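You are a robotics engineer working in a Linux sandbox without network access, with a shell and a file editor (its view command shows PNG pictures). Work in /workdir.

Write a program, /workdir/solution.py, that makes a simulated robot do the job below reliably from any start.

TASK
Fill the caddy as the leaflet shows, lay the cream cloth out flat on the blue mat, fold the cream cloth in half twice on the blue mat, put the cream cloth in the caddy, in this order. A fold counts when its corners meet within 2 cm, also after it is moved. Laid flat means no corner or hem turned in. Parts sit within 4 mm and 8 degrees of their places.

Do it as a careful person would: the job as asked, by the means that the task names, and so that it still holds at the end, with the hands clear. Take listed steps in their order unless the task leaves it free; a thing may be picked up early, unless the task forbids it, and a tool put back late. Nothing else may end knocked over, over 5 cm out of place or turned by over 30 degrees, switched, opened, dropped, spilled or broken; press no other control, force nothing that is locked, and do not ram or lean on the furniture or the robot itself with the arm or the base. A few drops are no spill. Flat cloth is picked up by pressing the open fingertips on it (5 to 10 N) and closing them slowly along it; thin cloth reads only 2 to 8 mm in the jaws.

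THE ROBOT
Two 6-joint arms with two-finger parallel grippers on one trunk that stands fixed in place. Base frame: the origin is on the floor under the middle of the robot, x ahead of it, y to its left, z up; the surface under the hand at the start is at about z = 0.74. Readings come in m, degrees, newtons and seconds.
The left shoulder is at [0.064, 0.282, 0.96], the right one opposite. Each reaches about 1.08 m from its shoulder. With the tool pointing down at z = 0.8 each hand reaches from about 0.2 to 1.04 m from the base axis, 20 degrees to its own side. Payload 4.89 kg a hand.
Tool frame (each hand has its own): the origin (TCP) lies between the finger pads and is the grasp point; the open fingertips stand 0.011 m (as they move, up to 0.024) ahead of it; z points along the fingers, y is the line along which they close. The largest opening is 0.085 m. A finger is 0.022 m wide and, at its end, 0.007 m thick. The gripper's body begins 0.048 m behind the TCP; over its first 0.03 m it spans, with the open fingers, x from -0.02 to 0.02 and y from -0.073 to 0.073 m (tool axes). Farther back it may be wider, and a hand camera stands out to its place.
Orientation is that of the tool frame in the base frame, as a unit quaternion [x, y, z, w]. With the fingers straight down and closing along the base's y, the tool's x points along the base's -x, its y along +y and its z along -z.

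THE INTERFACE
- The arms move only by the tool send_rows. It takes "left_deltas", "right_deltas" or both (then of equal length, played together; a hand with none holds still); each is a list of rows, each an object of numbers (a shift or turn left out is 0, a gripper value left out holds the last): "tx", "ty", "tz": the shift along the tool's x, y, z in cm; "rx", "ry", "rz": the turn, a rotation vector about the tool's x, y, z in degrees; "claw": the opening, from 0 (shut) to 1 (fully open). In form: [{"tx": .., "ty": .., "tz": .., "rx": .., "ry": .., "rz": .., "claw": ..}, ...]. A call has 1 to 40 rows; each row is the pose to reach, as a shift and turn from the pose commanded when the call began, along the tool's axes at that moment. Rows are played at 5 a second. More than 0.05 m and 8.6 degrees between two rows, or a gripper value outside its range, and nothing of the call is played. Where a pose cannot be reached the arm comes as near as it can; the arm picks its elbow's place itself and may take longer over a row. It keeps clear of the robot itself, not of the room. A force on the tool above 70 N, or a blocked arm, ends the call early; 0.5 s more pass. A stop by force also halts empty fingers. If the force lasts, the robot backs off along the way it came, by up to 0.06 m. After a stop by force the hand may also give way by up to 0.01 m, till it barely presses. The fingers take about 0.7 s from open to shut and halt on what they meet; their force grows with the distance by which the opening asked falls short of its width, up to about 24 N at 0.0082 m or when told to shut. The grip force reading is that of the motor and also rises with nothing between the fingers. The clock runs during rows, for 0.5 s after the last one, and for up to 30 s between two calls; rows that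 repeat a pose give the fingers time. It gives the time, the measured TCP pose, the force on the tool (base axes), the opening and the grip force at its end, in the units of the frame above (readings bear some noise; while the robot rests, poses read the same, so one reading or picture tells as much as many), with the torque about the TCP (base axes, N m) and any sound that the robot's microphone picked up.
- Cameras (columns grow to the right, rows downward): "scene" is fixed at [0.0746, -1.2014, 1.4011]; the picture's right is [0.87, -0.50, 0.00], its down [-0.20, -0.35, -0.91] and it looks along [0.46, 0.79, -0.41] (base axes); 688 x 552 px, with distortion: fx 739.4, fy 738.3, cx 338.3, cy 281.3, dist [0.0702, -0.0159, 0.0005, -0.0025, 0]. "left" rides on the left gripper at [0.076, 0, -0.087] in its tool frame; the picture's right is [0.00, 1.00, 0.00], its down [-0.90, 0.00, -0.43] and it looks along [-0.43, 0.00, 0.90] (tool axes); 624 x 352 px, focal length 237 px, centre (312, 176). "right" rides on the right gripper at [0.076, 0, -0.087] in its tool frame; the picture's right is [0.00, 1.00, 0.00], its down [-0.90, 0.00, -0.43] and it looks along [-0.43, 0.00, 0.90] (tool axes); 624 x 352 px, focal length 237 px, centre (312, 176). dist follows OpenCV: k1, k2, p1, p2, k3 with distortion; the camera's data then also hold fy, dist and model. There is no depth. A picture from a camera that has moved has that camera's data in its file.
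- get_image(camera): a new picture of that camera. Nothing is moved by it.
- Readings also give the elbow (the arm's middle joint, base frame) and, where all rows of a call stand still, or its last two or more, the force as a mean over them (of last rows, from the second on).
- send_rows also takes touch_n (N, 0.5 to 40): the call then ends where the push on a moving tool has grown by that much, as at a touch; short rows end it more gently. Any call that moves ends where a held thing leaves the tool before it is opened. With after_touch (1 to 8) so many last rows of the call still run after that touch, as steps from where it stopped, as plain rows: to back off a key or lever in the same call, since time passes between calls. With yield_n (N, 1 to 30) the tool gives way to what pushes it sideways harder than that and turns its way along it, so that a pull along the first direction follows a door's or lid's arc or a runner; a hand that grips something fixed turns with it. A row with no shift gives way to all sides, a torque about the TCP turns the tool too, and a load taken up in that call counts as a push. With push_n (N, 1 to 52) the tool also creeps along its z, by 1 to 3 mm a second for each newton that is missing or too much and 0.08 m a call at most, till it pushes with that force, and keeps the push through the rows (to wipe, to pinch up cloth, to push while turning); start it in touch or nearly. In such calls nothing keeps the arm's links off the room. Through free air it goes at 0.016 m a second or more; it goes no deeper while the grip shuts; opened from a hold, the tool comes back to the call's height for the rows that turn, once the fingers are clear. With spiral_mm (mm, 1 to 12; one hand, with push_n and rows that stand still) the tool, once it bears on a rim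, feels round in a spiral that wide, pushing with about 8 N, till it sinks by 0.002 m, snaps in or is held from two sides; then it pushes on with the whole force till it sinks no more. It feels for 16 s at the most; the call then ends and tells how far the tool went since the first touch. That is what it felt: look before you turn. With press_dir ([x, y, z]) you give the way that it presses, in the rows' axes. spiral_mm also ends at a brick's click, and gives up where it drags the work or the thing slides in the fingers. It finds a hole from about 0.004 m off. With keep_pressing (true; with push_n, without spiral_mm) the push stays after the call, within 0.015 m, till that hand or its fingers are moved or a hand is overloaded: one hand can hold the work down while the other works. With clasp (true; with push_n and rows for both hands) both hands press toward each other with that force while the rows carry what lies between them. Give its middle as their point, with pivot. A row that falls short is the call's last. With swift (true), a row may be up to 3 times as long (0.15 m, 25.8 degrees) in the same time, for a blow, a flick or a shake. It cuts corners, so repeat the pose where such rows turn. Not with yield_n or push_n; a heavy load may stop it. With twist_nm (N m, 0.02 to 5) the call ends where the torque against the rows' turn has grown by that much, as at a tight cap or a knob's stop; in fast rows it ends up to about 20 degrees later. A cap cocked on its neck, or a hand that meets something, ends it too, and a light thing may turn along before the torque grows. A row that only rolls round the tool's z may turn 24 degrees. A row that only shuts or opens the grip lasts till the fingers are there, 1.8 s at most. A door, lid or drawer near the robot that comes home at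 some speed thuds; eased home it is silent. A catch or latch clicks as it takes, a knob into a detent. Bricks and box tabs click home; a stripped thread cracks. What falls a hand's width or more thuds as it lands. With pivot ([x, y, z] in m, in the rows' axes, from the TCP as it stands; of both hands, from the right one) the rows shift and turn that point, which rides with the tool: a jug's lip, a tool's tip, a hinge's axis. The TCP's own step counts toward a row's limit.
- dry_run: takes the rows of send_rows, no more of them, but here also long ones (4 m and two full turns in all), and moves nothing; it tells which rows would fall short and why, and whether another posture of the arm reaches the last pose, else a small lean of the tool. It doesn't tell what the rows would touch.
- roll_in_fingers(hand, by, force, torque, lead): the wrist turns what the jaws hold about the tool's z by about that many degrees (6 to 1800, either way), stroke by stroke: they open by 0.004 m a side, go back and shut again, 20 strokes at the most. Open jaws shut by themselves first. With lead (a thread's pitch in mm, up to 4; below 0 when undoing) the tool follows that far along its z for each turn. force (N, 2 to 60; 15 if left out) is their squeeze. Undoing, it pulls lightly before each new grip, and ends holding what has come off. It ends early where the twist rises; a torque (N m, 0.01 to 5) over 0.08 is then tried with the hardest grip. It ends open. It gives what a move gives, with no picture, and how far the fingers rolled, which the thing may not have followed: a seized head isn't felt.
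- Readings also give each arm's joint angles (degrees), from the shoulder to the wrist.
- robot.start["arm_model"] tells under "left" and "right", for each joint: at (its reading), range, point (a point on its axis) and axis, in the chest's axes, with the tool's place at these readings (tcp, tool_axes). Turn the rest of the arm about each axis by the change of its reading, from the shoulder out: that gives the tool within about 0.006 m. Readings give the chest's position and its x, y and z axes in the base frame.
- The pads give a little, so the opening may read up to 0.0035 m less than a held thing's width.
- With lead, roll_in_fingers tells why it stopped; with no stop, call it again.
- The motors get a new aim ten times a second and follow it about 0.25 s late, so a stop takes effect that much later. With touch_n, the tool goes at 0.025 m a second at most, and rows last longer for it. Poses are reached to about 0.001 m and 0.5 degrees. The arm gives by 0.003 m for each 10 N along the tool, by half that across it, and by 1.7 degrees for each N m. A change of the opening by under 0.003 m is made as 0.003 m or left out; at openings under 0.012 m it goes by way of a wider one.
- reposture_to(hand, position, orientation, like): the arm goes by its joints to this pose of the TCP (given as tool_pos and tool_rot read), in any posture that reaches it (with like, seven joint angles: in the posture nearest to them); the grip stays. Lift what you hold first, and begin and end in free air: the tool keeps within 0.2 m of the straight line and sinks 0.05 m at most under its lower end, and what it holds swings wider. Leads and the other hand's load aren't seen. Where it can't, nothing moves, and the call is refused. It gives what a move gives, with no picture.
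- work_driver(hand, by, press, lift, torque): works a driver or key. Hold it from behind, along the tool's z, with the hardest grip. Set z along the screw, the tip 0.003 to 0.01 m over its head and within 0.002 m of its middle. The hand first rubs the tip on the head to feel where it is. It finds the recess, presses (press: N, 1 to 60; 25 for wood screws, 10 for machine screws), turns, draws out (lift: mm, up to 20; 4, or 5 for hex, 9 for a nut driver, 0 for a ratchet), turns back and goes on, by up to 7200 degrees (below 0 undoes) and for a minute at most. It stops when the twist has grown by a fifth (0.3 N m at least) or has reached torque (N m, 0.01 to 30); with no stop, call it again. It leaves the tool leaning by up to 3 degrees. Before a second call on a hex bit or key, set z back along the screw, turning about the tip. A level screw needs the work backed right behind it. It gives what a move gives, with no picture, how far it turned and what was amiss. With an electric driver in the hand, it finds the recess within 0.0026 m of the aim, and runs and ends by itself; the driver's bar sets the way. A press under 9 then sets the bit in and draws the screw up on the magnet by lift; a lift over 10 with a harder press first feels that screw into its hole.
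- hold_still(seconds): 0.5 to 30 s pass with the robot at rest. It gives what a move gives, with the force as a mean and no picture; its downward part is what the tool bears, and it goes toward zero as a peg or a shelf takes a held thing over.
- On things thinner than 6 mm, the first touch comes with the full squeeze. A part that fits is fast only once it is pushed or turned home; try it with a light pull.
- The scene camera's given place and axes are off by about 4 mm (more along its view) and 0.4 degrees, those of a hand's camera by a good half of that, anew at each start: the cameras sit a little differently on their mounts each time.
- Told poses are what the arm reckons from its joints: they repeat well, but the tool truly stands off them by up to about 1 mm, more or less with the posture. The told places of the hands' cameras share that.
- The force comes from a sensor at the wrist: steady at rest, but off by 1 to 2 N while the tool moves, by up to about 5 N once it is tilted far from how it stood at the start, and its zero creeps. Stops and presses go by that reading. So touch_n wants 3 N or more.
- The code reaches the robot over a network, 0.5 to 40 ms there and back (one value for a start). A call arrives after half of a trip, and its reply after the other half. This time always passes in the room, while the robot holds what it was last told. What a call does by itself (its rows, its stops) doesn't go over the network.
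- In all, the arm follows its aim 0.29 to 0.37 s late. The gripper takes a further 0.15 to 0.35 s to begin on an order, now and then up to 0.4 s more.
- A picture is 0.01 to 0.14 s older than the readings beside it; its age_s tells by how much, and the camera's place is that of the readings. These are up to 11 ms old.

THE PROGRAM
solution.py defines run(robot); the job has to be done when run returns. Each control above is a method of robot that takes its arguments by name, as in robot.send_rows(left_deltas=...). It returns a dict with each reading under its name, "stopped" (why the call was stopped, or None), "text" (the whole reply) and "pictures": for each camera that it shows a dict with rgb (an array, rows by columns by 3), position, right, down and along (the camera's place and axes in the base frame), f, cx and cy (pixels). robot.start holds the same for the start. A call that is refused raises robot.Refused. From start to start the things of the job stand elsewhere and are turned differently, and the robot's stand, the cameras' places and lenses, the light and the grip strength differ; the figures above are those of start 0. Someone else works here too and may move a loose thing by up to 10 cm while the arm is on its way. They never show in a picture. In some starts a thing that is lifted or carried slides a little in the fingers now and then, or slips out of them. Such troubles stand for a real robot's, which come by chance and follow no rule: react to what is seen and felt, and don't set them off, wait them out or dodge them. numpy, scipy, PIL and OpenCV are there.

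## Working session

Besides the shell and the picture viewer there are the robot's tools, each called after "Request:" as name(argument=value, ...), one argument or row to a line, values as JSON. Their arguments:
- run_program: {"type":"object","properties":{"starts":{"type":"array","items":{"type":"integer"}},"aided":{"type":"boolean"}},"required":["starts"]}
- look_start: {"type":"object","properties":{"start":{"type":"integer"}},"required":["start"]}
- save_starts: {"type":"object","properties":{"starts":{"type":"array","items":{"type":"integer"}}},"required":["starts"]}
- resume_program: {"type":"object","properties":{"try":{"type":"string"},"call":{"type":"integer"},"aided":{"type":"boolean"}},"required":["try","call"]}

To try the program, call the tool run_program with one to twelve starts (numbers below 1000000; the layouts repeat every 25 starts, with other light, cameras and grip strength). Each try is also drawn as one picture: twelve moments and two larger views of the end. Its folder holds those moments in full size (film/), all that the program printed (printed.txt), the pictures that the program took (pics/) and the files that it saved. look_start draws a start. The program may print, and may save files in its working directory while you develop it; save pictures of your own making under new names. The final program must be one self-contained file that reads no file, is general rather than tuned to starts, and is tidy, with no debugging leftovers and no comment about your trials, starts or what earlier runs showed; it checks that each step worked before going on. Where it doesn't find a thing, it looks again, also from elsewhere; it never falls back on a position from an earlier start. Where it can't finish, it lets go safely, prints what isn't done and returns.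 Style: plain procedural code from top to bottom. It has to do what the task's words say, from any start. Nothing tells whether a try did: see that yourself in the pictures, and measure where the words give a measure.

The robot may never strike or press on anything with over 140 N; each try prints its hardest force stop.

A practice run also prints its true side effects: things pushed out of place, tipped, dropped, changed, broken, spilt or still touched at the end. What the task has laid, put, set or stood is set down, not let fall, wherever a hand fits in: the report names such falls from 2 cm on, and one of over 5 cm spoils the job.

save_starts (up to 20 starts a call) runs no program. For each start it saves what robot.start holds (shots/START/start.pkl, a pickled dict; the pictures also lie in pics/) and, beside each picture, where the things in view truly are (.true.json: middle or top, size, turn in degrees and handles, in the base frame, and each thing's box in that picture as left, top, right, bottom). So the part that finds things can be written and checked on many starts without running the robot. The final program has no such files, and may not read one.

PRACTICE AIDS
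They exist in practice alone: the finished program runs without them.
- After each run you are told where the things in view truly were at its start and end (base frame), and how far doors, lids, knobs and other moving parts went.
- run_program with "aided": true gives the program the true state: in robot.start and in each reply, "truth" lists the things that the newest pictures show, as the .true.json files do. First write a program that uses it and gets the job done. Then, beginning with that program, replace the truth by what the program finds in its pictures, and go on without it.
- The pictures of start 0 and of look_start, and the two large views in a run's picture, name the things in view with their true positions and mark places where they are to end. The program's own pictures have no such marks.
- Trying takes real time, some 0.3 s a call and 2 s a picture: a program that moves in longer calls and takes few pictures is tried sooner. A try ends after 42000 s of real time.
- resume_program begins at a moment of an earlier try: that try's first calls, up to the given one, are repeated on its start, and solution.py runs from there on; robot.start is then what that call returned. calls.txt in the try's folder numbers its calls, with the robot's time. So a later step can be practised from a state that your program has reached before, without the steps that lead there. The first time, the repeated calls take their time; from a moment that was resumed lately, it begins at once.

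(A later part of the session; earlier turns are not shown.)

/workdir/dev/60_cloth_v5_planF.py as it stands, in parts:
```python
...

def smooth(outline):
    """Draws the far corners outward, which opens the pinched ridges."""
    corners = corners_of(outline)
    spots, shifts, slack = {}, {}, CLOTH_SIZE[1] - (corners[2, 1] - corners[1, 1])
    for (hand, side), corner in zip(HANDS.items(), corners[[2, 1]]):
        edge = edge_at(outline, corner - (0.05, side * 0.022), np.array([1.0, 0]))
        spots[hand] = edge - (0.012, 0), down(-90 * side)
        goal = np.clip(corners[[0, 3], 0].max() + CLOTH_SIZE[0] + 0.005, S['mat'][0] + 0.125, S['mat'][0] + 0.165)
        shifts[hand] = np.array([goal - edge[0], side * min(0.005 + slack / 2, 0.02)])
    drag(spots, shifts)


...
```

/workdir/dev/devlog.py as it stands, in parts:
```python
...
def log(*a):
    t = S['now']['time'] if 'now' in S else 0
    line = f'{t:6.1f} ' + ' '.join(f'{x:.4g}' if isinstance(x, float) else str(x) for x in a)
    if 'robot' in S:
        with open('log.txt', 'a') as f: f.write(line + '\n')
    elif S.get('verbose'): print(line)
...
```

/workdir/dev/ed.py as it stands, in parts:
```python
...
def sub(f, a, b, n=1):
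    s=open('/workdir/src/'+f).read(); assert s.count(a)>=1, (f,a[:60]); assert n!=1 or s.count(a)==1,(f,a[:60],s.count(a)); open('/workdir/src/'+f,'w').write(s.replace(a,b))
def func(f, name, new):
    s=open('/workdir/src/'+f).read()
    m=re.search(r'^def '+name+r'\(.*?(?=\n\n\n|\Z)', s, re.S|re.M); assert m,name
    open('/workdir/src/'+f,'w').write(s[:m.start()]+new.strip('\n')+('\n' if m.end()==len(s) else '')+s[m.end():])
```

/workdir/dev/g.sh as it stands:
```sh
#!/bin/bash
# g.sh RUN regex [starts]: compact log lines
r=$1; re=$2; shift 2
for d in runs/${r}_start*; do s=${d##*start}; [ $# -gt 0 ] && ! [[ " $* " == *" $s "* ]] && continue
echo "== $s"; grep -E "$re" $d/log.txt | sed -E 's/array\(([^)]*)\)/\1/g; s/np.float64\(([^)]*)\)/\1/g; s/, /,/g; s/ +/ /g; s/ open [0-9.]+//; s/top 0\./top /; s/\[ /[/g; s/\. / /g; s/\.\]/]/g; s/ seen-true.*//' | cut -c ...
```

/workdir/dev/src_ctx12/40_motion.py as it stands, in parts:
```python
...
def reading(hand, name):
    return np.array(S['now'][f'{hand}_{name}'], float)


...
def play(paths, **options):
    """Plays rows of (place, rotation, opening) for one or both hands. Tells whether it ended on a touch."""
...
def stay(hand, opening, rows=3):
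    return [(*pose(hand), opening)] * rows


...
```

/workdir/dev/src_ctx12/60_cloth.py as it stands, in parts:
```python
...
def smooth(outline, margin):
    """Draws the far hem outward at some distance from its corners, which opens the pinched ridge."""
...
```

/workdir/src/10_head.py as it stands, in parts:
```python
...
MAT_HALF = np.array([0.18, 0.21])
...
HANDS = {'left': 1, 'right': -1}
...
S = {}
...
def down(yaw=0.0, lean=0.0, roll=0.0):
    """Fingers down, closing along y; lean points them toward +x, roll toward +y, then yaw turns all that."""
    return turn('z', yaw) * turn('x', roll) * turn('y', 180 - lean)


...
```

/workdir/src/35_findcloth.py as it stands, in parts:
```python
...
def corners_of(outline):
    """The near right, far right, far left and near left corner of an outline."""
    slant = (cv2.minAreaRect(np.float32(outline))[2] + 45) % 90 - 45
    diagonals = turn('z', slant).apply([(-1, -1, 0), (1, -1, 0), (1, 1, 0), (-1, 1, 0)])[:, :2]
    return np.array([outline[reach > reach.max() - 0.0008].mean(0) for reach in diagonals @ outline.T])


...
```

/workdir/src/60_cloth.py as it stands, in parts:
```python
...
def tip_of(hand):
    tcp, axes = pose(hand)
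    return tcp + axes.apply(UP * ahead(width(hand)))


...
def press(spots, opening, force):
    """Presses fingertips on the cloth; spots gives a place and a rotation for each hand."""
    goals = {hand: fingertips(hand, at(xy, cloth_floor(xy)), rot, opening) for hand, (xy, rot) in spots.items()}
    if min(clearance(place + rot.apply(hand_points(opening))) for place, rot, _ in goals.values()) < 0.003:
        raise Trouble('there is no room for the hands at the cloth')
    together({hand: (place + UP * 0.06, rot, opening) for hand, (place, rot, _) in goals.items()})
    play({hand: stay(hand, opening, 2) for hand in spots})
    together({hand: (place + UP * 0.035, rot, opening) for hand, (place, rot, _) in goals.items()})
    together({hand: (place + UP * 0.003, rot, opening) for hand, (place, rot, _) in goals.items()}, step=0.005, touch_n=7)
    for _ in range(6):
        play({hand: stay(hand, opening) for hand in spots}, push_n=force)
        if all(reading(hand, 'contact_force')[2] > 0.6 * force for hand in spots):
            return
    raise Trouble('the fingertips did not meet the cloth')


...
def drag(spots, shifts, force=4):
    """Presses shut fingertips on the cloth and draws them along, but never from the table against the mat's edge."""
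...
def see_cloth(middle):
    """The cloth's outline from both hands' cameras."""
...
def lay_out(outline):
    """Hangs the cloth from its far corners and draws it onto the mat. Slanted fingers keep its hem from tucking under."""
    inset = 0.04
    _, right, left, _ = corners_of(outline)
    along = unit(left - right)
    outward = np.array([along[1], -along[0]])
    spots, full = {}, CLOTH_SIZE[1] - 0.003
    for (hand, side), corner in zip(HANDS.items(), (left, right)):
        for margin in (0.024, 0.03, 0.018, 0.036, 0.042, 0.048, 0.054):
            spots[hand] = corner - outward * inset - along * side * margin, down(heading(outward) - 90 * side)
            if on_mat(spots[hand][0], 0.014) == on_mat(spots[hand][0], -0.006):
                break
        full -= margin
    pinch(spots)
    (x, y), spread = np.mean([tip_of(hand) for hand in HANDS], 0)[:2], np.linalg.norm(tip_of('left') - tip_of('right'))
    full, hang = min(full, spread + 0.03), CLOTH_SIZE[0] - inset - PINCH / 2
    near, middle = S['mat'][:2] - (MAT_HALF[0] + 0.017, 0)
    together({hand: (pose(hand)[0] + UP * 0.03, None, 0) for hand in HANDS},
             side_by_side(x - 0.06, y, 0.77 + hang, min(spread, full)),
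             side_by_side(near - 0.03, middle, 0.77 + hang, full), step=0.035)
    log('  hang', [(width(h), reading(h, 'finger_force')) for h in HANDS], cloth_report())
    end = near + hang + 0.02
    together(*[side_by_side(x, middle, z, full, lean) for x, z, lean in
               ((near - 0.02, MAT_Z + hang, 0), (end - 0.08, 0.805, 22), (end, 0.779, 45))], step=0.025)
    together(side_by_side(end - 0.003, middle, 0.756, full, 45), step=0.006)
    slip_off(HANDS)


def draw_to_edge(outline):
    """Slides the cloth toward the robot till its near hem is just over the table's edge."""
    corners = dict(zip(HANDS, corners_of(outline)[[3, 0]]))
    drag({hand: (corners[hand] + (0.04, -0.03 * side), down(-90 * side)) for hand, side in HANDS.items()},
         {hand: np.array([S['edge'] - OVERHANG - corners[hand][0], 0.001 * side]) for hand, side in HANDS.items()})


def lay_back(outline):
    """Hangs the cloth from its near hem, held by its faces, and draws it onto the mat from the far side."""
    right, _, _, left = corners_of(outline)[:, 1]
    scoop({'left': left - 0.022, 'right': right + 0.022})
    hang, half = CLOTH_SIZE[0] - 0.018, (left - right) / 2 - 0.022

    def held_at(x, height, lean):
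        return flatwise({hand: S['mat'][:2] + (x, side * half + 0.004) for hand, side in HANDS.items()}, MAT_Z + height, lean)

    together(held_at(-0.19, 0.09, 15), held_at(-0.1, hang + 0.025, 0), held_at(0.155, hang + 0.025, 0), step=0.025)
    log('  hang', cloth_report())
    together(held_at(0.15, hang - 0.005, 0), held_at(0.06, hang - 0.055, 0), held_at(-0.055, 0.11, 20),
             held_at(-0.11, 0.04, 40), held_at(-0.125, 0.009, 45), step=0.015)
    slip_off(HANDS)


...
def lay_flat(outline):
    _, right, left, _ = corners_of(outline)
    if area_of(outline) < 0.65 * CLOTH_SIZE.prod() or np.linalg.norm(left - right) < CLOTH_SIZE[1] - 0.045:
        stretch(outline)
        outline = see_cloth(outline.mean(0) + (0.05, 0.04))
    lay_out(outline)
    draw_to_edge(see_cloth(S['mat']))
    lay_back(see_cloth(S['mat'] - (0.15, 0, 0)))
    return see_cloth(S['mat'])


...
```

```bash
cd /workdir && cat src/50_parts.py
```

```text
# ---------------------------------------------------------------- the survey

def first_found(what, find, hand, views):
    """Looks from one view after the other till find sees the thing."""
    for place, rot in views:
        found = find(look_from(hand, np.array(place), rot))
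        if found is not None:
            return found
    raise Trouble(f'the {what} was not found')


def locate_caddy():
    x, y = S['mat'][:2] + (0, -0.35)
    S['caddy'] = first_found('caddy', lambda pic: find_caddy(pic, (x, y), 0.17, np.arange(-30, 31, 3)), 'right',
                             [((x + 0.04, y + dy, 1.04), down(0, lean)) for dy, lean in ((0, -20), (0.1, -20), (-0.05, -5))])
    S['parts'].update({part.name: (seat_of(part), Rot.identity()) for part in PARTS[:S['filled']]})


def calibrate(hand, outline, place, rot, slack, views):
    """Finds how a camera sits on its mount from views of a known thing. Gives that thing's pose, or None."""
    views = [(within_reach(hand, place + rot.apply(shift), axes), axes, FULL_OPEN) for shift, axes in views]
    send(hand, *views[0])
    pics = []
    for view in views:
        move({hand: [view] * 2})
        pics.append(look(hand))
    place, rot, mount, share = fit_edges(pics, outline, place, rot, slack, mount_slack=(0.003, 0.3), reach=9)
    log('calibrated', hand, mount[:3] * 1000, np.degrees(mount[3:]), share, place)
    if share > 0.6:
        S['mount'][hand] = mount
        return place, rot


def locate_mat():
    S['mat'] = first_found('mat', find_mat, 'right', [((x, y, 1.06), down(0, -20))
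                                                      for x, y in ((0.72, -0.15), (0.65, -0.25), (0.78, -0.05))])


def locate_edge():
    x, y = S['mat'][:2]
    S['edge'] = first_found("table's edge", find_edge, 'right',
                            [((x - 0.1, y + dy, z), down(0, -20)) for dy, z in ((-0.06, 0.92), (-0.12, 0.98), (0, 1.02))])
    log('edge', S['edge'] - x)


def locate_cloth():
    x, y = S['mat'][:2]
    S['cloth'] = first_found('cloth', cloth_outline, 'left',
                             [((x + dx, y + dy, 1.02), down(0, -20)) for dx, dy in ((-0.02, 0.33), (0, 0.1), (0.1, 0.4))])


def note_parts(pic, parts, fallen=False):
    for part in parts:
        found = find_part(pic, part, fallen=fallen) if part.name not in S['parts'] else None
        if found is not None:
            S['parts'][part.name] = found
            log('  saw', part.name, found[0], found[1].apply(UP))


def table_views():
    """Views that between them show the whole table from several sides."""
    views = [('left', 0.06, 0.36, 0, 0), ('left', 0.10, 0.27, 0, 15), ('left', 0.08, 0.44, -20, 15),
             ('left', 0.02, 0.42, 0, -20), ('right', 0.04, 0, 0, -10), ('right', 0.04, -0.35, 0, -10),
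             ('left', 0.12, 0.25, 45, 10), ('left', 0.12, 0.48, -45, 10), ('right', 0.06, -0.5, 0, 15),
             ('right', 0.06, 0, 0, 20)]
    return [(hand, at(S['mat'][:2] + (x, y), 1.04), down(yaw, lean)) for hand, x, y, yaw, lean in views]


def survey():
    """Finds the mat, the caddy, the leaflet and the parts."""
    move({hand: [(at(pose(hand)[0], 1.06), None, FULL_OPEN), (np.array([0.65, 0.27 * side, 1.06]), down(), FULL_OPEN)]
          for hand, side in HANDS.items()})
    locate_mat()
    for _ in range(3):
        locate_caddy()
        caddy = calibrate('right', caddy_outline, *S['caddy'], (0.005, 0.005, 0, 0, 0, 2),
                          [((0.06, 0, 0.22), down(0, -15)), ((0.11, -0.02, 0.15), down(-60)), ((0.13, 0, 0.14), down()),
                           ((0.11, 0.03, 0.15), down(90)), ((0.11, 0.02, 0.15), down(135))])
        if caddy:
            S['caddy'] = caddy
            break
    else:
        raise Trouble('the camera could not be set true on the caddy')
    locate_mat()
    locate_edge()
    x, y = S['mat'][:2]
    S['leaflet'] = first_found('leaflet', find_leaflet, 'right',
                               [((x + 0.03, y + dy, 1.02), down(0, 15)) for dy in (-0.05, 0.08, -0.15)])
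    log('mat', S['mat'], 'leaflet', S['leaflet'][0], heading(S['leaflet'][1].apply((1, 0, 0))))
    calibrate('left', mat_outline, S['mat'], Rot.identity(), (0.0007, 0.0007, 0, 0, 0, 0),
              [((0, 0.05, 0.24), down(0, -20)), ((0, 0.02, 0.19), down(-90, -10)), ((0, 0.02, 0.19), down(-45, 5))])
    locate_cloth()
    for hand, place, rot in table_views()[:4]:
        if len(S['parts']) < len(PARTS):
            note_parts(look_from(hand, place, rot), PARTS)


# ---------------------------------------------------------------- filling the caddy

def search(part):
    """Looks for a part from view after view, whether it stands or lies."""
    views = table_views()
    views.sort(key=lambda view: np.linalg.norm(view[1][:2] - S['lost_at'][:2]) if 'lost_at' in S else 0)
    for hand, place, rot in views:
        note_parts(look_from(hand, place, rot), [part], fallen=True)
        if part.name in S['parts']:
            return True
    return False


def gap_for(part):
    return 2 * part.radius + 0.024


def plan_grip(part, place, rot):
    """The hand and the pose with which to take a part: within reach, clear of the rest, as upright as can be."""
    axis = rot.apply(UP)
    points = hand_points(gap_for(part))
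    if stands(rot):
        grips = [(place + axis * part.grip, down(yaw, lean), abs(lean) * 2e-4 + abs(yaw - 45) * 1e-5)
                 for yaw in range(-120, 121, 15) for lean in (0, 15, 30, 40, -15, -30)]
    else:
        tcp = place + axis * min(part.grip, part.height - 0.02)
        tcp[2] = max(tcp[2], floor_at(tcp) + 0.026)
        grips = [(tcp, down(heading(-sign * axis), sign * lean), (40 - lean) * 5e-4 + sign * 1e-3)
                 for sign in (-1, 1) for lean in (40, 25) if abs(heading(-sign * axis)) < 130]
    plans = []
    for hand in HANDS:
        for tcp, axes, cost in grips:
            reach = min(reach_left(hand, tcp + UP * rise, axes) for rise in (0, 0.145))
            room = clearance(tcp + axes.apply(points) + UP * np.array([0, 0.05, 0.1])[:, None, None], part)
            direct = hand == 'right' and axes.apply(UP)[2] < -0.999 and tcp[1] < S['mat'][1] + MAT_HALF[1]
            if reach > 0 and (direct or hand == 'left' or tcp[1] < S['mat'][1]):
                plans.append((2 * min(reach, 0.015) + min(room, 0.02) - cost + 0.01 * direct, room, hand, tcp, axes, direct))
    if not plans:
        raise Trouble(f'the {part.name} is out of reach')
    best = max(plans, key=itemgetter(0))
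    log('  grip', best[2], best[3], 'z', best[4].apply(UP), 'yaw', heading(-best[4].apply((1, 0, 0))), 'room', best[1])
    return best[2:]


def pick_up(part):
    """Takes hold of a part after a close look at it. Gives the hand, and whether it can go straight to the caddy."""
    for _ in range(5):
        place, rot = S['parts'].pop(part.name)
        S['lost_at'] = place
        hand, tcp, axes, direct = plan_grip(part, place, rot)
        top = max(p[2] for p in (place, place + rot.apply(UP * part.height))) + 0.05
        send(hand, at(tcp, max(top, tcp[2] + 0.06)), axes, gap_for(part))
        pic = look(hand)
        found = find_part(pic, part, near=place, fallen=True)
        if found is None:
            raise Trouble(f'the {part.name} is no longer there')
        if part is STOPPER and under_cloth(pic, found[0]):
            uncover(0)
            raise Trouble('the cloth lay on the stopper')
        shift = middle_of(part, *found) - middle_of(part, place, rot)
        log('  close', found[0], 'shift', shift, 'axis', found[1].apply(UP), truth_of(part, *found))
        if np.linalg.norm(shift) < 0.012 and found[1].apply(UP) @ rot.apply(UP) > 0.98:
            break
        S['parts'][part.name] = found
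    else:
        raise Trouble(f'the {part.name} is seen at a new place each time')
    tcp = tcp + shift
    move({hand: [(at(tcp, pose(hand)[0][2] - 0.02), axes, None)]})
    if move({hand: [(tcp, axes, None)]}, step=0.02, touch_n=8):
        raise Trouble(f'the fingers met something on the way to the {part.name}')
    play({hand: stay(hand, ROLL_GRIP * (part is ROLL), 4)})
    log('  width', width(hand), reading(hand, 'finger_force'))
    if not holds_part(hand) or width(hand) > 2 * part.radius + 0.004:
        raise Trouble(f'the {part.name} is not in the fingers')
    middle, axis, closing = middle_of(part, *found), found[1].apply(UP), axes.apply((0, 1, 0))
    middle -= closing * (closing @ (middle - pose(hand)[0]))
    rot = Rot.align_vectors([axis - closing * (closing @ axis)], [axis])[0] * found[1]
    hold(hand, part, middle - rot.apply(UP * part.height / 2), rot)
    return hand, direct


def holds_part(hand):
    return width(hand) > 0.012 and reading(hand, 'finger_force') > 1.5


def hold(hand, part, place, rot):
    """Notes how the part sits in the hand."""
    tcp, axes = pose(hand)
    S['held'] = hand, part, axes.inv().apply(place - tcp), axes.inv() * rot


def held_pose():
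    hand, _, place, rot = S['held']
    tcp, axes = pose(hand)
    return tcp + axes.apply(place), axes * rot


def look_at_held():
    """Corrects how the part sits in the hand from a new picture; gives that picture with the part blanked."""
    hand, part = S['held'][:2]
    pic = look(hand)
    found = find_held(pic, part, pose(hand), *held_pose())
    if not holds_part(hand):
        raise Trouble(f'the {part.name} is no longer in the fingers')
    if found is None: log('  NOT SEEN in hand')  # DEV
    found = found or held_pose()
    log('  held', (found[0] - held_pose()[0]) * 1000, found[1].apply(UP), truth_of(part, *found))
    hold(hand, part, *found)
    return without(pic, part, *found)


def upright_at(foot, yaw=None):
    """The waypoint at which the held part stands upright with its foot at a place."""
    hand, _, place, rot = S['held']
    axes = Rot.align_vectors([UP], [held_pose()[1].apply(UP)])[0] * pose(hand)[1]
    if yaw is not None:
        axes = turn('z', yaw + 90 - heading(axes.apply((0, 1, 0)))) * axes
    return foot - axes.apply(place), axes, None


def carry(foot, yaw):
    """Carries the held part, upright, to just over a place; it goes only as high as it has to."""
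    hand, part = S['held'][:2]
    start, front = held_pose()[0], S['mat'][0] + 0.16
    for rise in np.arange(0.02, 0.15, 0.025):
        z = max(start[2] + rise, foot[2])
        feet = [at(start, z), at((min(start[0], front), start[1]), z), at(foot, z)]
        way = [upright_at(feet[0]), upright_at(feet[1]), upright_at(feet[2], yaw), upright_at(foot, yaw)]
        points = [np.linspace(a + circle((0, 0, 0), part.radius, 8), b + circle((0, 0, 0), part.radius, 8), 30)
                  for a, b in zip(feet, feet[1:])]
        points += [np.linspace(*[tcp + axes.apply(hand_points(2 * part.radius)) for tcp, axes, _ in leg], 30)
                   for leg in zip(way, way[1:3])]
        if min(clearance(p[2:], part) for p in points) > 0.012:
            break
    log('  carry', rise)
    if not stands(held_pose()[1]):
        way.insert(0, (pose(hand)[0] + UP * 0.055, None, None))
    move({hand: way}, step=0.03)


def let_go():
    hand, part = S['held'][:2]
    S['parts'][part.name] = held_pose()
    del S['held']
    tcp, axes = pose(hand)
    move({hand: stay(hand, gap_for(part)) + [(at(tcp, max(tcp[2] + 0.06, 0.9)), axes, None)]}, step=0.025)


def stand_on_mat():
    """Stands the held part on the middle of the mat, where both hands reach it."""
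    hand, part = S['held'][:2]
    foot = S['mat'] + (0, 0.02, 0)
    now = heading(pose(hand)[1].apply((0, 1, 0))) - 90
    yaws = sorted(range(-120, 121, 15), key=lambda yaw: abs((yaw - now + 180) % 360 - 180))

    def merit(yaw):
        tcp, axes, _ = upright_at(foot, yaw)
        return (min(reach_left(hand, tcp + UP * 0.1, axes), 0.01)
                + min(clearance(tcp + axes.apply(hand_points(gap_for(part))), part), 0.03))

    yaw = max(yaws, key=merit)
    other = 'left' if hand == 'right' else 'right'
    move({other: way_to(other, at((0.6, foot[1] + 0.38 * HANDS[other]), 0.98), down(), FULL_OPEN)})
    carry(foot + UP * 0.02, yaw)
    look_at_held()
    move({hand: [upright_at(foot + UP * 0.008)]})
    if not move({hand: [upright_at(foot - UP * 0.015)]}, step=0.003, touch_n=3):
        raise Trouble(f'the {part.name} did not meet the mat')
    log('  set', held_pose()[0] - foot)
    let_go()
    S['parts'][part.name] = at(S['parts'][part.name][0], MAT_Z), Rot.identity()


def aim_at_seat(part):
    """Looks at the held part and at its seat; gives the place of the seat, or None if the caddy has been moved."""
    pic = look_at_held()
    for seated in PARTS[:min(S['filled'], 3)]:
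        pic = without(pic, seated, seat_of(seated), Rot.identity())
    place, rot, _, share = fit_edges([pic], caddy_outline, *S['caddy'], (0.002, 0.002, 0, 0, 0, 0.5), reach=7)
    log('  caddy', (place - S['caddy'][0]) * 1000, share, truth_of(None, place, rot))
    if share < 0.55:
        return None
    S['caddy'] = place, rot
    if part is STOPPER:
        place, rot, _, share = fit_edges([pic], part_outline(ROLL), seat_of(ROLL), Rot.identity(),
                                         (0.003, 0.003, 0, 0, 0, 0), reach=9)
        log('  roll', (place - seat_of(ROLL)) * 1000, share, truth_of(ROLL, place, rot))
        return at(place, seat_of(part)[2]) if share > 0.4 else None
    return seat_of(part)


def push_home(seat):
    """Pushes on the held part, giving way sideways, for as long as it sinks toward its seat."""
    for _ in range(8):
        before = pose('right')[0][2]
        play({'right': stay('right', None, 6)}, push_n=10, yield_n=1.5)
        log('  push', held_pose()[0] - seat, reading('right', 'contact_force'), reading('right', 'torque'))
        if before - pose('right')[0][2] < 0.001 or held_pose()[0][2] < seat[2]:
            break
    move({'right': [(pose('right')[0] + UP * 0.0003 * reading('right', 'contact_force')[2], None, None)]})


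def insert():
    """Puts the part in the right hand into its seat, aiming from over the caddy's plain floor."""
    part = S['held'][1]
    mouth = TABLE_Z + part.mouth
    beside = S['caddy'][1].apply((-0.075, -0.2 * part.seat[1], 0))
    carry(at(seat_of(part) + beside, mouth + 0.015), 90)
    for miss in [np.zeros(3)] * 2 + list(circle((0, 0, 0), 0.001, 4)[:4]):
        move({'right': [upright_at(at(seat_of(part) + beside, mouth + 0.015))]}, step=0.02)
        seat = aim_at_seat(part)
        if seat is None:
            stand_on_mat()
            locate_caddy()
            raise Trouble('the caddy has been moved')
        move({'right': [upright_at(at(seat + miss, mouth + rise)) for rise in (0.015, 0.008)]}, step=0.02)
        touched = move({'right': [upright_at(seat + miss - UP * 0.012)]}, step=0.004, touch_n=6)
        above = held_pose()[0][2] - seat[2]
        log('  down', touched, above, reading('right', 'contact_force'), reading('right', 'torque'))
        if touched and above > 0.003:
            push_home(seat)
        if touched and held_pose()[0][2] - seat[2] < 0.003 + 0.4 * (mouth - seat[2]):
            let_go()
            return
        move({'right': [(pose('right')[0] + UP * (mouth + 0.012 - held_pose()[0][2]), None, None)]}, step=0.01)
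    stand_on_mat()
    raise Trouble(f'the {part.name} does not go in')


def free_hands():
    """Sets down what is held where it is, opens the hands and lifts them apart."""
    if 'held' in S:
        hand = S['held'][0]
        S['lost_at'] = pose(hand)[0]
        if holds_part(hand):
            move({hand: [(at(pose(hand)[0], TABLE_Z + 0.02), None, None)]}, step=0.004, touch_n=4)
        del S['held']
    low = {hand: (pose(hand)[0], min(width(hand) + 0.024, FULL_OPEN)) for hand in HANDS if pose(hand)[0][2] < 0.92}
    if low:
        apart = 0.08 * (len(low) - 1)
        move({hand: stay(hand, opening) + [(at(tcp + (0, share * apart * HANDS[hand], 0), z), None, opening)
                                           for share, z in ((0.1, tcp[2] + 0.02), (1, 0.93))]
              for hand, (tcp, opening) in low.items()}, step=0.025)


def uncover(sweep):
    """Draws the cloth off the stopper, the only part low enough to lie under it; along y by sweep if none of it shows."""
    locate_cloth()
    low, high = S['cloth'].min(0), S['cloth'].max(0)
    start, shift = (low + high) / 2, np.array([0, sweep])
    for x, y, _ in colour_spots(look('left'), STOPPER)[:1]:
        if np.linalg.norm(S['cloth'] - (x, y), axis=1).min() < 0.03:
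            way = np.array([(-1, 0), (0, 1), (0, -1)])[np.argmin([high[0] - x, y - low[1], high[1] - y])]
            start, shift = (x, y) + 0.09 * way, 0.045 * way
    log('  uncover', start, shift, cloth_report())
    drag({'left': (start, down())}, {'left': shift})
    S['lost_at'] = at(start - shift, TABLE_Z)
    locate_cloth()
    log('  uncovered', cloth_report())


def put_in_caddy(part):
    sweeps = iter((-0.07, -0.07, 0.14, 0.07, 0.07))
    for _ in range(12):
        try:
            if part.name not in S['parts'] and not search(part):
                if part is STOPPER:
                    uncover(next(sweeps, 0))
                raise Trouble(f'the {part.name} was not found')
            hand, direct = pick_up(part)
            if not direct:
                stand_on_mat()
                continue
            insert()
            move({'right': [(pose('right')[0] + (0, -0.02, 0.02), None, FULL_OPEN)]})
            if is_seated(look('right'), part):
                S['parts'][part.name] = seat_of(part), Rot.identity()
                log('  in', truth_of(part, seat_of(part), Rot.identity()))
                return
            del S['parts'][part.name]
        except Trouble as trouble:
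            print('Trying again:', trouble)
            log('TROUBLE', trouble, [pose(h)[0] for h in HANDS])
            free_hands()
            S['robot'].get_image(camera='scene')  # DEV
            S['troubles'] = S.get('troubles', 0) + 1  # DEV
            if S['troubles'] > 4: raise  # DEV
    raise Trouble(f'the {part.name} could not be put in')


def fill_caddy():
    for part in PARTS:
        log('PART', part.name)
        put_in_caddy(part)
        S['filled'] += 1
```

```bash
cd /workdir && W=220 dev/g.sh 074 'cloth |sides' 1 2 3 22 18 2>/dev/null | head -60; ls runs | tail -14
```

```text
== 1
 29.0 cloth 0.08274 true [[-234,209,-30],[33,204,2],[29,545,-3],[-234,550,-33]] top 747 sides 269 341 265 341
 29.0 sides [336 241.5419 340.0132 238.5005] 0.8629
 51.6 hang [(0.0021,31.6),(0.0021,31.8)] true [[-234,-164,29],[-216,-170,233],[-219,165,223],[-251,177,25]] top 1.013 sides 205 335 201 341
 63.8 cloth 0.07893 true [[-169,-162,1],[69,-168,1],[69,166,1],[-169,179,1]] top 774 sides 238 334 238 341
 80.5 cloth 0.08995 true [[-224,-162,-4],[54,-167,1],[53,170,1],[-226,179,-3]] top 751 sides 278 337 279 341
 89.7 scooped true [[-209,-159,13],[54,-167,1],[53,170,1],[-211,177,13]] top 757 sides 263 337 264 336
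 95.1 hang true [[156,-161,294],[167,-168,15],[166,170,20],[155,173,299]] top 1.043 sides 279 338 279 334
 108.9 cloth 0.09289 true [[-135,-165,1],[145,-170,1],[143,166,1],[-137,174,2]] top 758 sides 280 336 280 339
 108.9 sides [336.5093 280.0446 334.006 280.6002] 0.9688
 124.7 mid ['left','right'] true [[-136,-150,1],[144,-157,1],[142,153,1],[-138,161,2]] top 765 sides 280 310 280 311 [[-0.1099, 0.0033, 0.002 ],[0.1245,-0.0023, 0.0014]]
 140.8 cloth 0.04237 true [[-230,-77,-4],[48,-69,1],[40,-67,1],[-232,-80,-20]] top 757 B-T near [-2 -3 -16] far [-8 2]
 140.8 sides [165 258.1569 166.012 256.1952] 0.4419
 171.3 cloth 0.02322 at [-173,-58,8] [[6,2,9],[-4,-1,-7],[-5,2,-6],[2,-3,5]] top 777 SPREAD 19
 171.3 sides [165.5068 136.8302 152.0132 137.9311] 0.2421
== 2
 29.2 cloth 0.03627 true [[-168,221,-3],[-36,211,-3],[-10,443,-3],[-175,448,-1]] top 781 PAIRS [-132 10] [-165 5]
 29.2 sides [226.1415 132.7724 231.2488 164.5615] 0.3783
 47.9 cloth 0.07351 true [[-131,211,-3],[117,239,-3],[113,545,-3],[-158,536,-1]] top 766 sides 250 306 271 326
 67.0 hang [(0.0019,33.7),(0.0019,34.1)] true [[-261,-178,58],[-206,-174,237],[-216,161,225],[-256,153,30]] top 1.019 sides 187 335 199 332
 79.1 cloth 0.07379 true [[-133,-185,1],[74,-168,2],[64,163,1],[-165,149,3]] top 766 sides 208 331 229 336
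 95.9 cloth 0.0882 true [[-226,-180,-4],[49,-186,1],[54,146,1],[-222,154,0]] top 748 sides 275 332 276 334
 105.6 scooped true [[-215,-175,19],[49,-186,1],[54,146,1],[-196,152,1]] top 763 sides 265 332 250 328
 187.8 GAVE UP the cloth could not be folded and put away
== 22
 28.7 cloth 0.08638 true [[-234,181,-14],[44,177,1],[39,519,-3],[-231,521,-27]] top 745 sides 278 342 271 340
 28.7 sides [338 254.0177 341.0718 247 ] 0.9009
 46.8 hang [(0.0019,28.9),(0.0016,29.)] true [[-243,-161,24],[-214,-168,226],[-218,166,225],[-250,179,26]] top 1.007 sides 204 334 202 340
 59.3 cloth 0.07937 true [[-169,-165,1],[70,-169,1],[69,165,1],[-171,177,1]] top 774 sides 239 334 240 342
 78.8 cloth 0.08942 true [[-224,-164,-4],[56,-167,1],[51,169,1],[-228,177,-4]] top 752 sides 280 336 279 341
 91.5 cloth 0.08929 true [[-224,-164,-4],[56,-167,1],[51,169,1],[-228,177,-4]] top 752 sides 280 336 279 341
 91.5 sides [340 264.5118 335.0239 260.6079] 0.9312
 114.0 hang [(0.0019,28.4),(0.0019,28.5)] true [[-259,-160,26],[-217,-168,224],[-221,169,224],[-253,181,27]] top 1.008 sides 203 337 200 341
 126.5 cloth 0.07913 true [[-168,-164,1],[70,-167,1],[69,166,1],[-170,177,1]] top 774 sides 238 333 239 341
 140.6 TROUBLE the fingertips did not meet the cloth [[0.496 ,-0.008 , 0.7688],[0.4959,-0.2886, 0.7691]]
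 154.0 cloth 0.07974 true [[-168,-164,1],[71,-166,1],[70,167,1],[-174,176,1]] top 774 sides 239 333 244 340
 154.0 sides [340.5444 238.5047 332 244.2048] 0.8316
 176.9 hang [(0.0029,28.9),(0.0029,9.8)] true [[-240,-165,67],[-217,-171,228],[-218,164,224],[-262,174,66]] top 1.01 sides 163 335 164 340
 189.2 cloth 0.06237 true [[-126,-164,1],[53,-168,1],[61,165,8],[-123,177,1]] top 775 sides 179 333 185 341
 206.4 cloth 0.08645 true [[-224,-164,-4],[50,-166,1],[29,171,1],[-228,177,-4]] top 757 sides 274 338 257 341
 219.2 cloth 0.08642 true [[-224,-164,-4],[50,-166,1],[29,171,1],[-228,177,-4]] top 757 sides 274 338 257 341
 219.2 sides [339 259.0077 336.1257 238.5634] 0.9014
 237.3 hang [(0.0019,28.5),(0.0019,28.)] true [[-243,-158,24],[-223,-169,223],[-225,168,221],[-248,182,25]] top 1.007 sides 200 337 198 340
 249.8 cloth 0.08067 true [[-170,-162,1],[74,-167,1],[82,163,1],[-171,179,1]] top 768 sides 244 330 254 341
 265.0 cloth 0.08904 true [[-220,-162,-3],[58,-163,1],[48,172,1],[-229,178,-4]] top 753 sides 278 335 277 340
 278.1 cloth 0.08894 true [[-220,-162,-3],[58,-163,1],[48,172,1],[-229,178,-4]] top 753 sides 278 335 277 340
 278.1 sides [339 267.0019 335.1492 257.0486] 0.9276
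== 3
 29.3 cloth 0.03648 true [[-168,221,-3],[-36,211,-3],[-10,443,-3],[-175,448,-1]] top 781 PAIRS [-132 10] [-165 5]
 29.3 sides [227.1079 133.7703 231.2488 164.5919] 0.3805
 46.5 cloth 0.07358 true [[-156,226,-3],[118,230,-3],[109,553,-3],[-118,528,15]] top 764 sides 274 323 229 305
 65.7 hang [(0.002,31.5),(0.0016,28.5)] true [[-239,-165,25],[-205,-169,237],[-222,165,222],[-254,167,32]] top 1.008 sides 215 335 193 332
 77.9 cloth 0.07908 true [[-164,-166,1],[69,-171,1],[65,164,1],[-165,169,2]] top 771 sides 233 335 230 335
 93.5 cloth 0.0895 true [[-223,-167,-4],[52,-171,1],[54,164,1],[-225,168,-1]] top 752 sides 275 335 279 335
 102.6 scooped true [[-207,-164,10],[52,-171,1],[54,164,1],[-199,168,7]] top 758 sides 259 335 253 332
 184.8 GAVE UP the cloth could not be folded and put away
073_start8
073_start9
074_start1
074_start17
074_start19
074_start2
074_start20
074_start22
074_start26
074_start27
074_start3
074_start4
074_start45
074_start9
```

```bash
cd /workdir && ls runs/074_start22 | head -30; awk '$0 ~ /1[23][0-9]\.[0-9]/' runs/074_start22/calls.txt | cut -c1-260 | sed -n 1,30p
```

```text
calls.txt
d001_calibrate.pkl
d002_calibrate.pkl
d003_calibrate.pkl
d004_calibrate.pkl
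d005_calibrate.pkl
d006_calibrate.pkl
d007_first_found.pkl
d008_first_found.pkl
d009_see_cloth.pkl
d010_see_cloth.pkl
d011_see_cloth.pkl
d012_see_cloth.pkl
d013_see_cloth.pkl
d014_see_cloth.pkl
d015_first_found.pkl
d016_see_cloth.pkl
d017_see_cloth.pkl
d018_see_cloth.pkl
d019_see_cloth.pkl
d020_first_found.pkl
d021_see_cloth.pkl
d022_see_cloth.pkl
d023_see_cloth.pkl
d024_see_cloth.pkl
d025_see_cloth.pkl
d026_see_cloth.pkl
d027_first_found.pkl
d028_see_cloth.pkl
d029_see_cloth.pkl
69 122.3 s send_rows
70 126.5 s send_rows
71 126.5 s get_image
72 126.6 s get_image
73 129.0 s send_rows
74 130.1 s send_rows
75 130.9 s send_rows
76 133.0 s send_rows
77 134.3 s send_rows
78 135.5 s send_rows
79 136.8 s send_rows
80 138.1 s send_rows
81 139.3 s send_rows
```

```bash
cd /workdir && cp -r src dev/src_ctx13 && cat > /tmp/e.py <<'EOF'
exec(open('/workdir/dev/ed.py').read())
F='60_cloth.py'
func(F, 'draw_to_edge', '''def smooth(outline):
    """Draws the near corners toward the robot, which pulls out the ridges that the pinches have left."""
    corners = dict(zip(HANDS, corners_of(outline)[[3, 0]]))
    drag({hand: (corners[hand] + (0.04, -0.03 * side), down(-90 * side)) for hand, side in HANDS.items()},
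         {hand: np.array([S['mat'][0] - 0.168 - corners[hand][0], 0.001 * side]) for hand, side in HANDS.items()})
''')
func(F, 'lay_back', '')
sub(F, '''    draw_to_edge(see_cloth(S['mat']))
    lay_back(see_cloth(S['mat'] - (0.15, 0, 0)))
''', '''    smooth(see_cloth(S['mat']))
''')
sub(F, "near, middle = S['mat'][:2] - (MAT_HALF[0] + 0.017, 0)", "near, middle = S['mat'][:2] - (0.137, 0)")
sub(F, '''    for _ in range(6):
        play({hand: stay(hand, opening) for hand in spots}, push_n=force)
        if all(reading(hand, 'contact_force')[2] > 0.6 * force for hand in spots):
''', '''    for share in (0.6, 0.6, 0.6, 0.5, 0.4, 0.3):
        play({hand: stay(hand, opening) for hand in spots}, push_n=force)
        log('  press', [(tip_of(h)[2], reading(h, 'contact_force')[2]) for h in spots])
        if all(reading(hand, 'contact_force')[2] > share * force for hand in spots):
''')
EOF
cat dev/ed.py; python3 /tmp/e.py; grep -n -A8 'def smooth' src/60_cloth.py; sed -n '/^def lay_out/,/^def lay_flat/p' src/60_cloth.py | tail -30
```

```text
import re
def sub(f, a, b, n=1):
    s=open('/workdir/src/'+f).read(); assert s.count(a)>=1, (f,a[:60]); assert n!=1 or s.count(a)==1,(f,a[:60],s.count(a)); open('/workdir/src/'+f,'w').write(s.replace(a,b))
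def func(f, name, new):
    s=open('/workdir/src/'+f).read()
    m=re.search(r'^def '+name+r'\(.*?(?=\n\n\n|\Z)', s, re.S|re.M); assert m,name
    open('/workdir/src/'+f,'w').write(s[:m.start()]+new.strip('\n')+('\n' if m.end()==len(s) else '')+s[m.end():])
145:def smooth(outline):
146-    """Draws the near corners toward the robot, which pulls out the ridges that the pinches have left."""
147-    corners = dict(zip(HANDS, corners_of(outline)[[3, 0]]))
148-    drag({hand: (corners[hand] + (0.04, -0.03 * side), down(-90 * side)) for hand, side in HANDS.items()},
149-         {hand: np.array([S['mat'][0] - 0.168 - corners[hand][0], 0.001 * side]) for hand, side in HANDS.items()})
150-
151-
152-
153-
    together({hand: (pose(hand)[0] + UP * 0.03, None, 0) for hand in HANDS},
             side_by_side(x - 0.06, y, 0.77 + hang, min(spread, full)),
             side_by_side(near - 0.03, middle, 0.77 + hang, full), step=0.035)
    log('  hang', [(width(h), reading(h, 'finger_force')) for h in HANDS], cloth_report())
    end = near + hang + 0.02
    together(*[side_by_side(x, middle, z, full, lean) for x, z, lean in
               ((near - 0.02, MAT_Z + hang, 0), (end - 0.08, 0.805, 22), (end, 0.779, 45))], step=0.025)
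    together(side_by_side(end - 0.003, middle, 0.756, full, 45), step=0.006)
    slip_off(HANDS)


def smooth(outline):
    """Draws the near corners toward the robot, which pulls out the ridges that the pinches have left."""
    corners = dict(zip(HANDS, corners_of(outline)[[3, 0]]))
    drag({hand: (corners[hand] + (0.04, -0.03 * side), down(-90 * side)) for hand, side in HANDS.items()},
         {hand: np.array([S['mat'][0] - 0.168 - corners[hand][0], 0.001 * side]) for hand, side in HANDS.items()})





def is_flat(outline):
    corners = corners_of(outline)
    sides = np.linalg.norm(corners - np.roll(corners, 1, 0), axis=1)
    log('  sides', sides * 1000, area_of(outline) / CLOTH_SIZE.prod())
    return ((np.abs(sides - np.tile(CLOTH_SIZE[::-1], 2)) < 0.009).all() and on_mat(corners).all()
            and area_of(outline) > 0.94 * CLOTH_SIZE.prod())


def lay_flat(outline):
```

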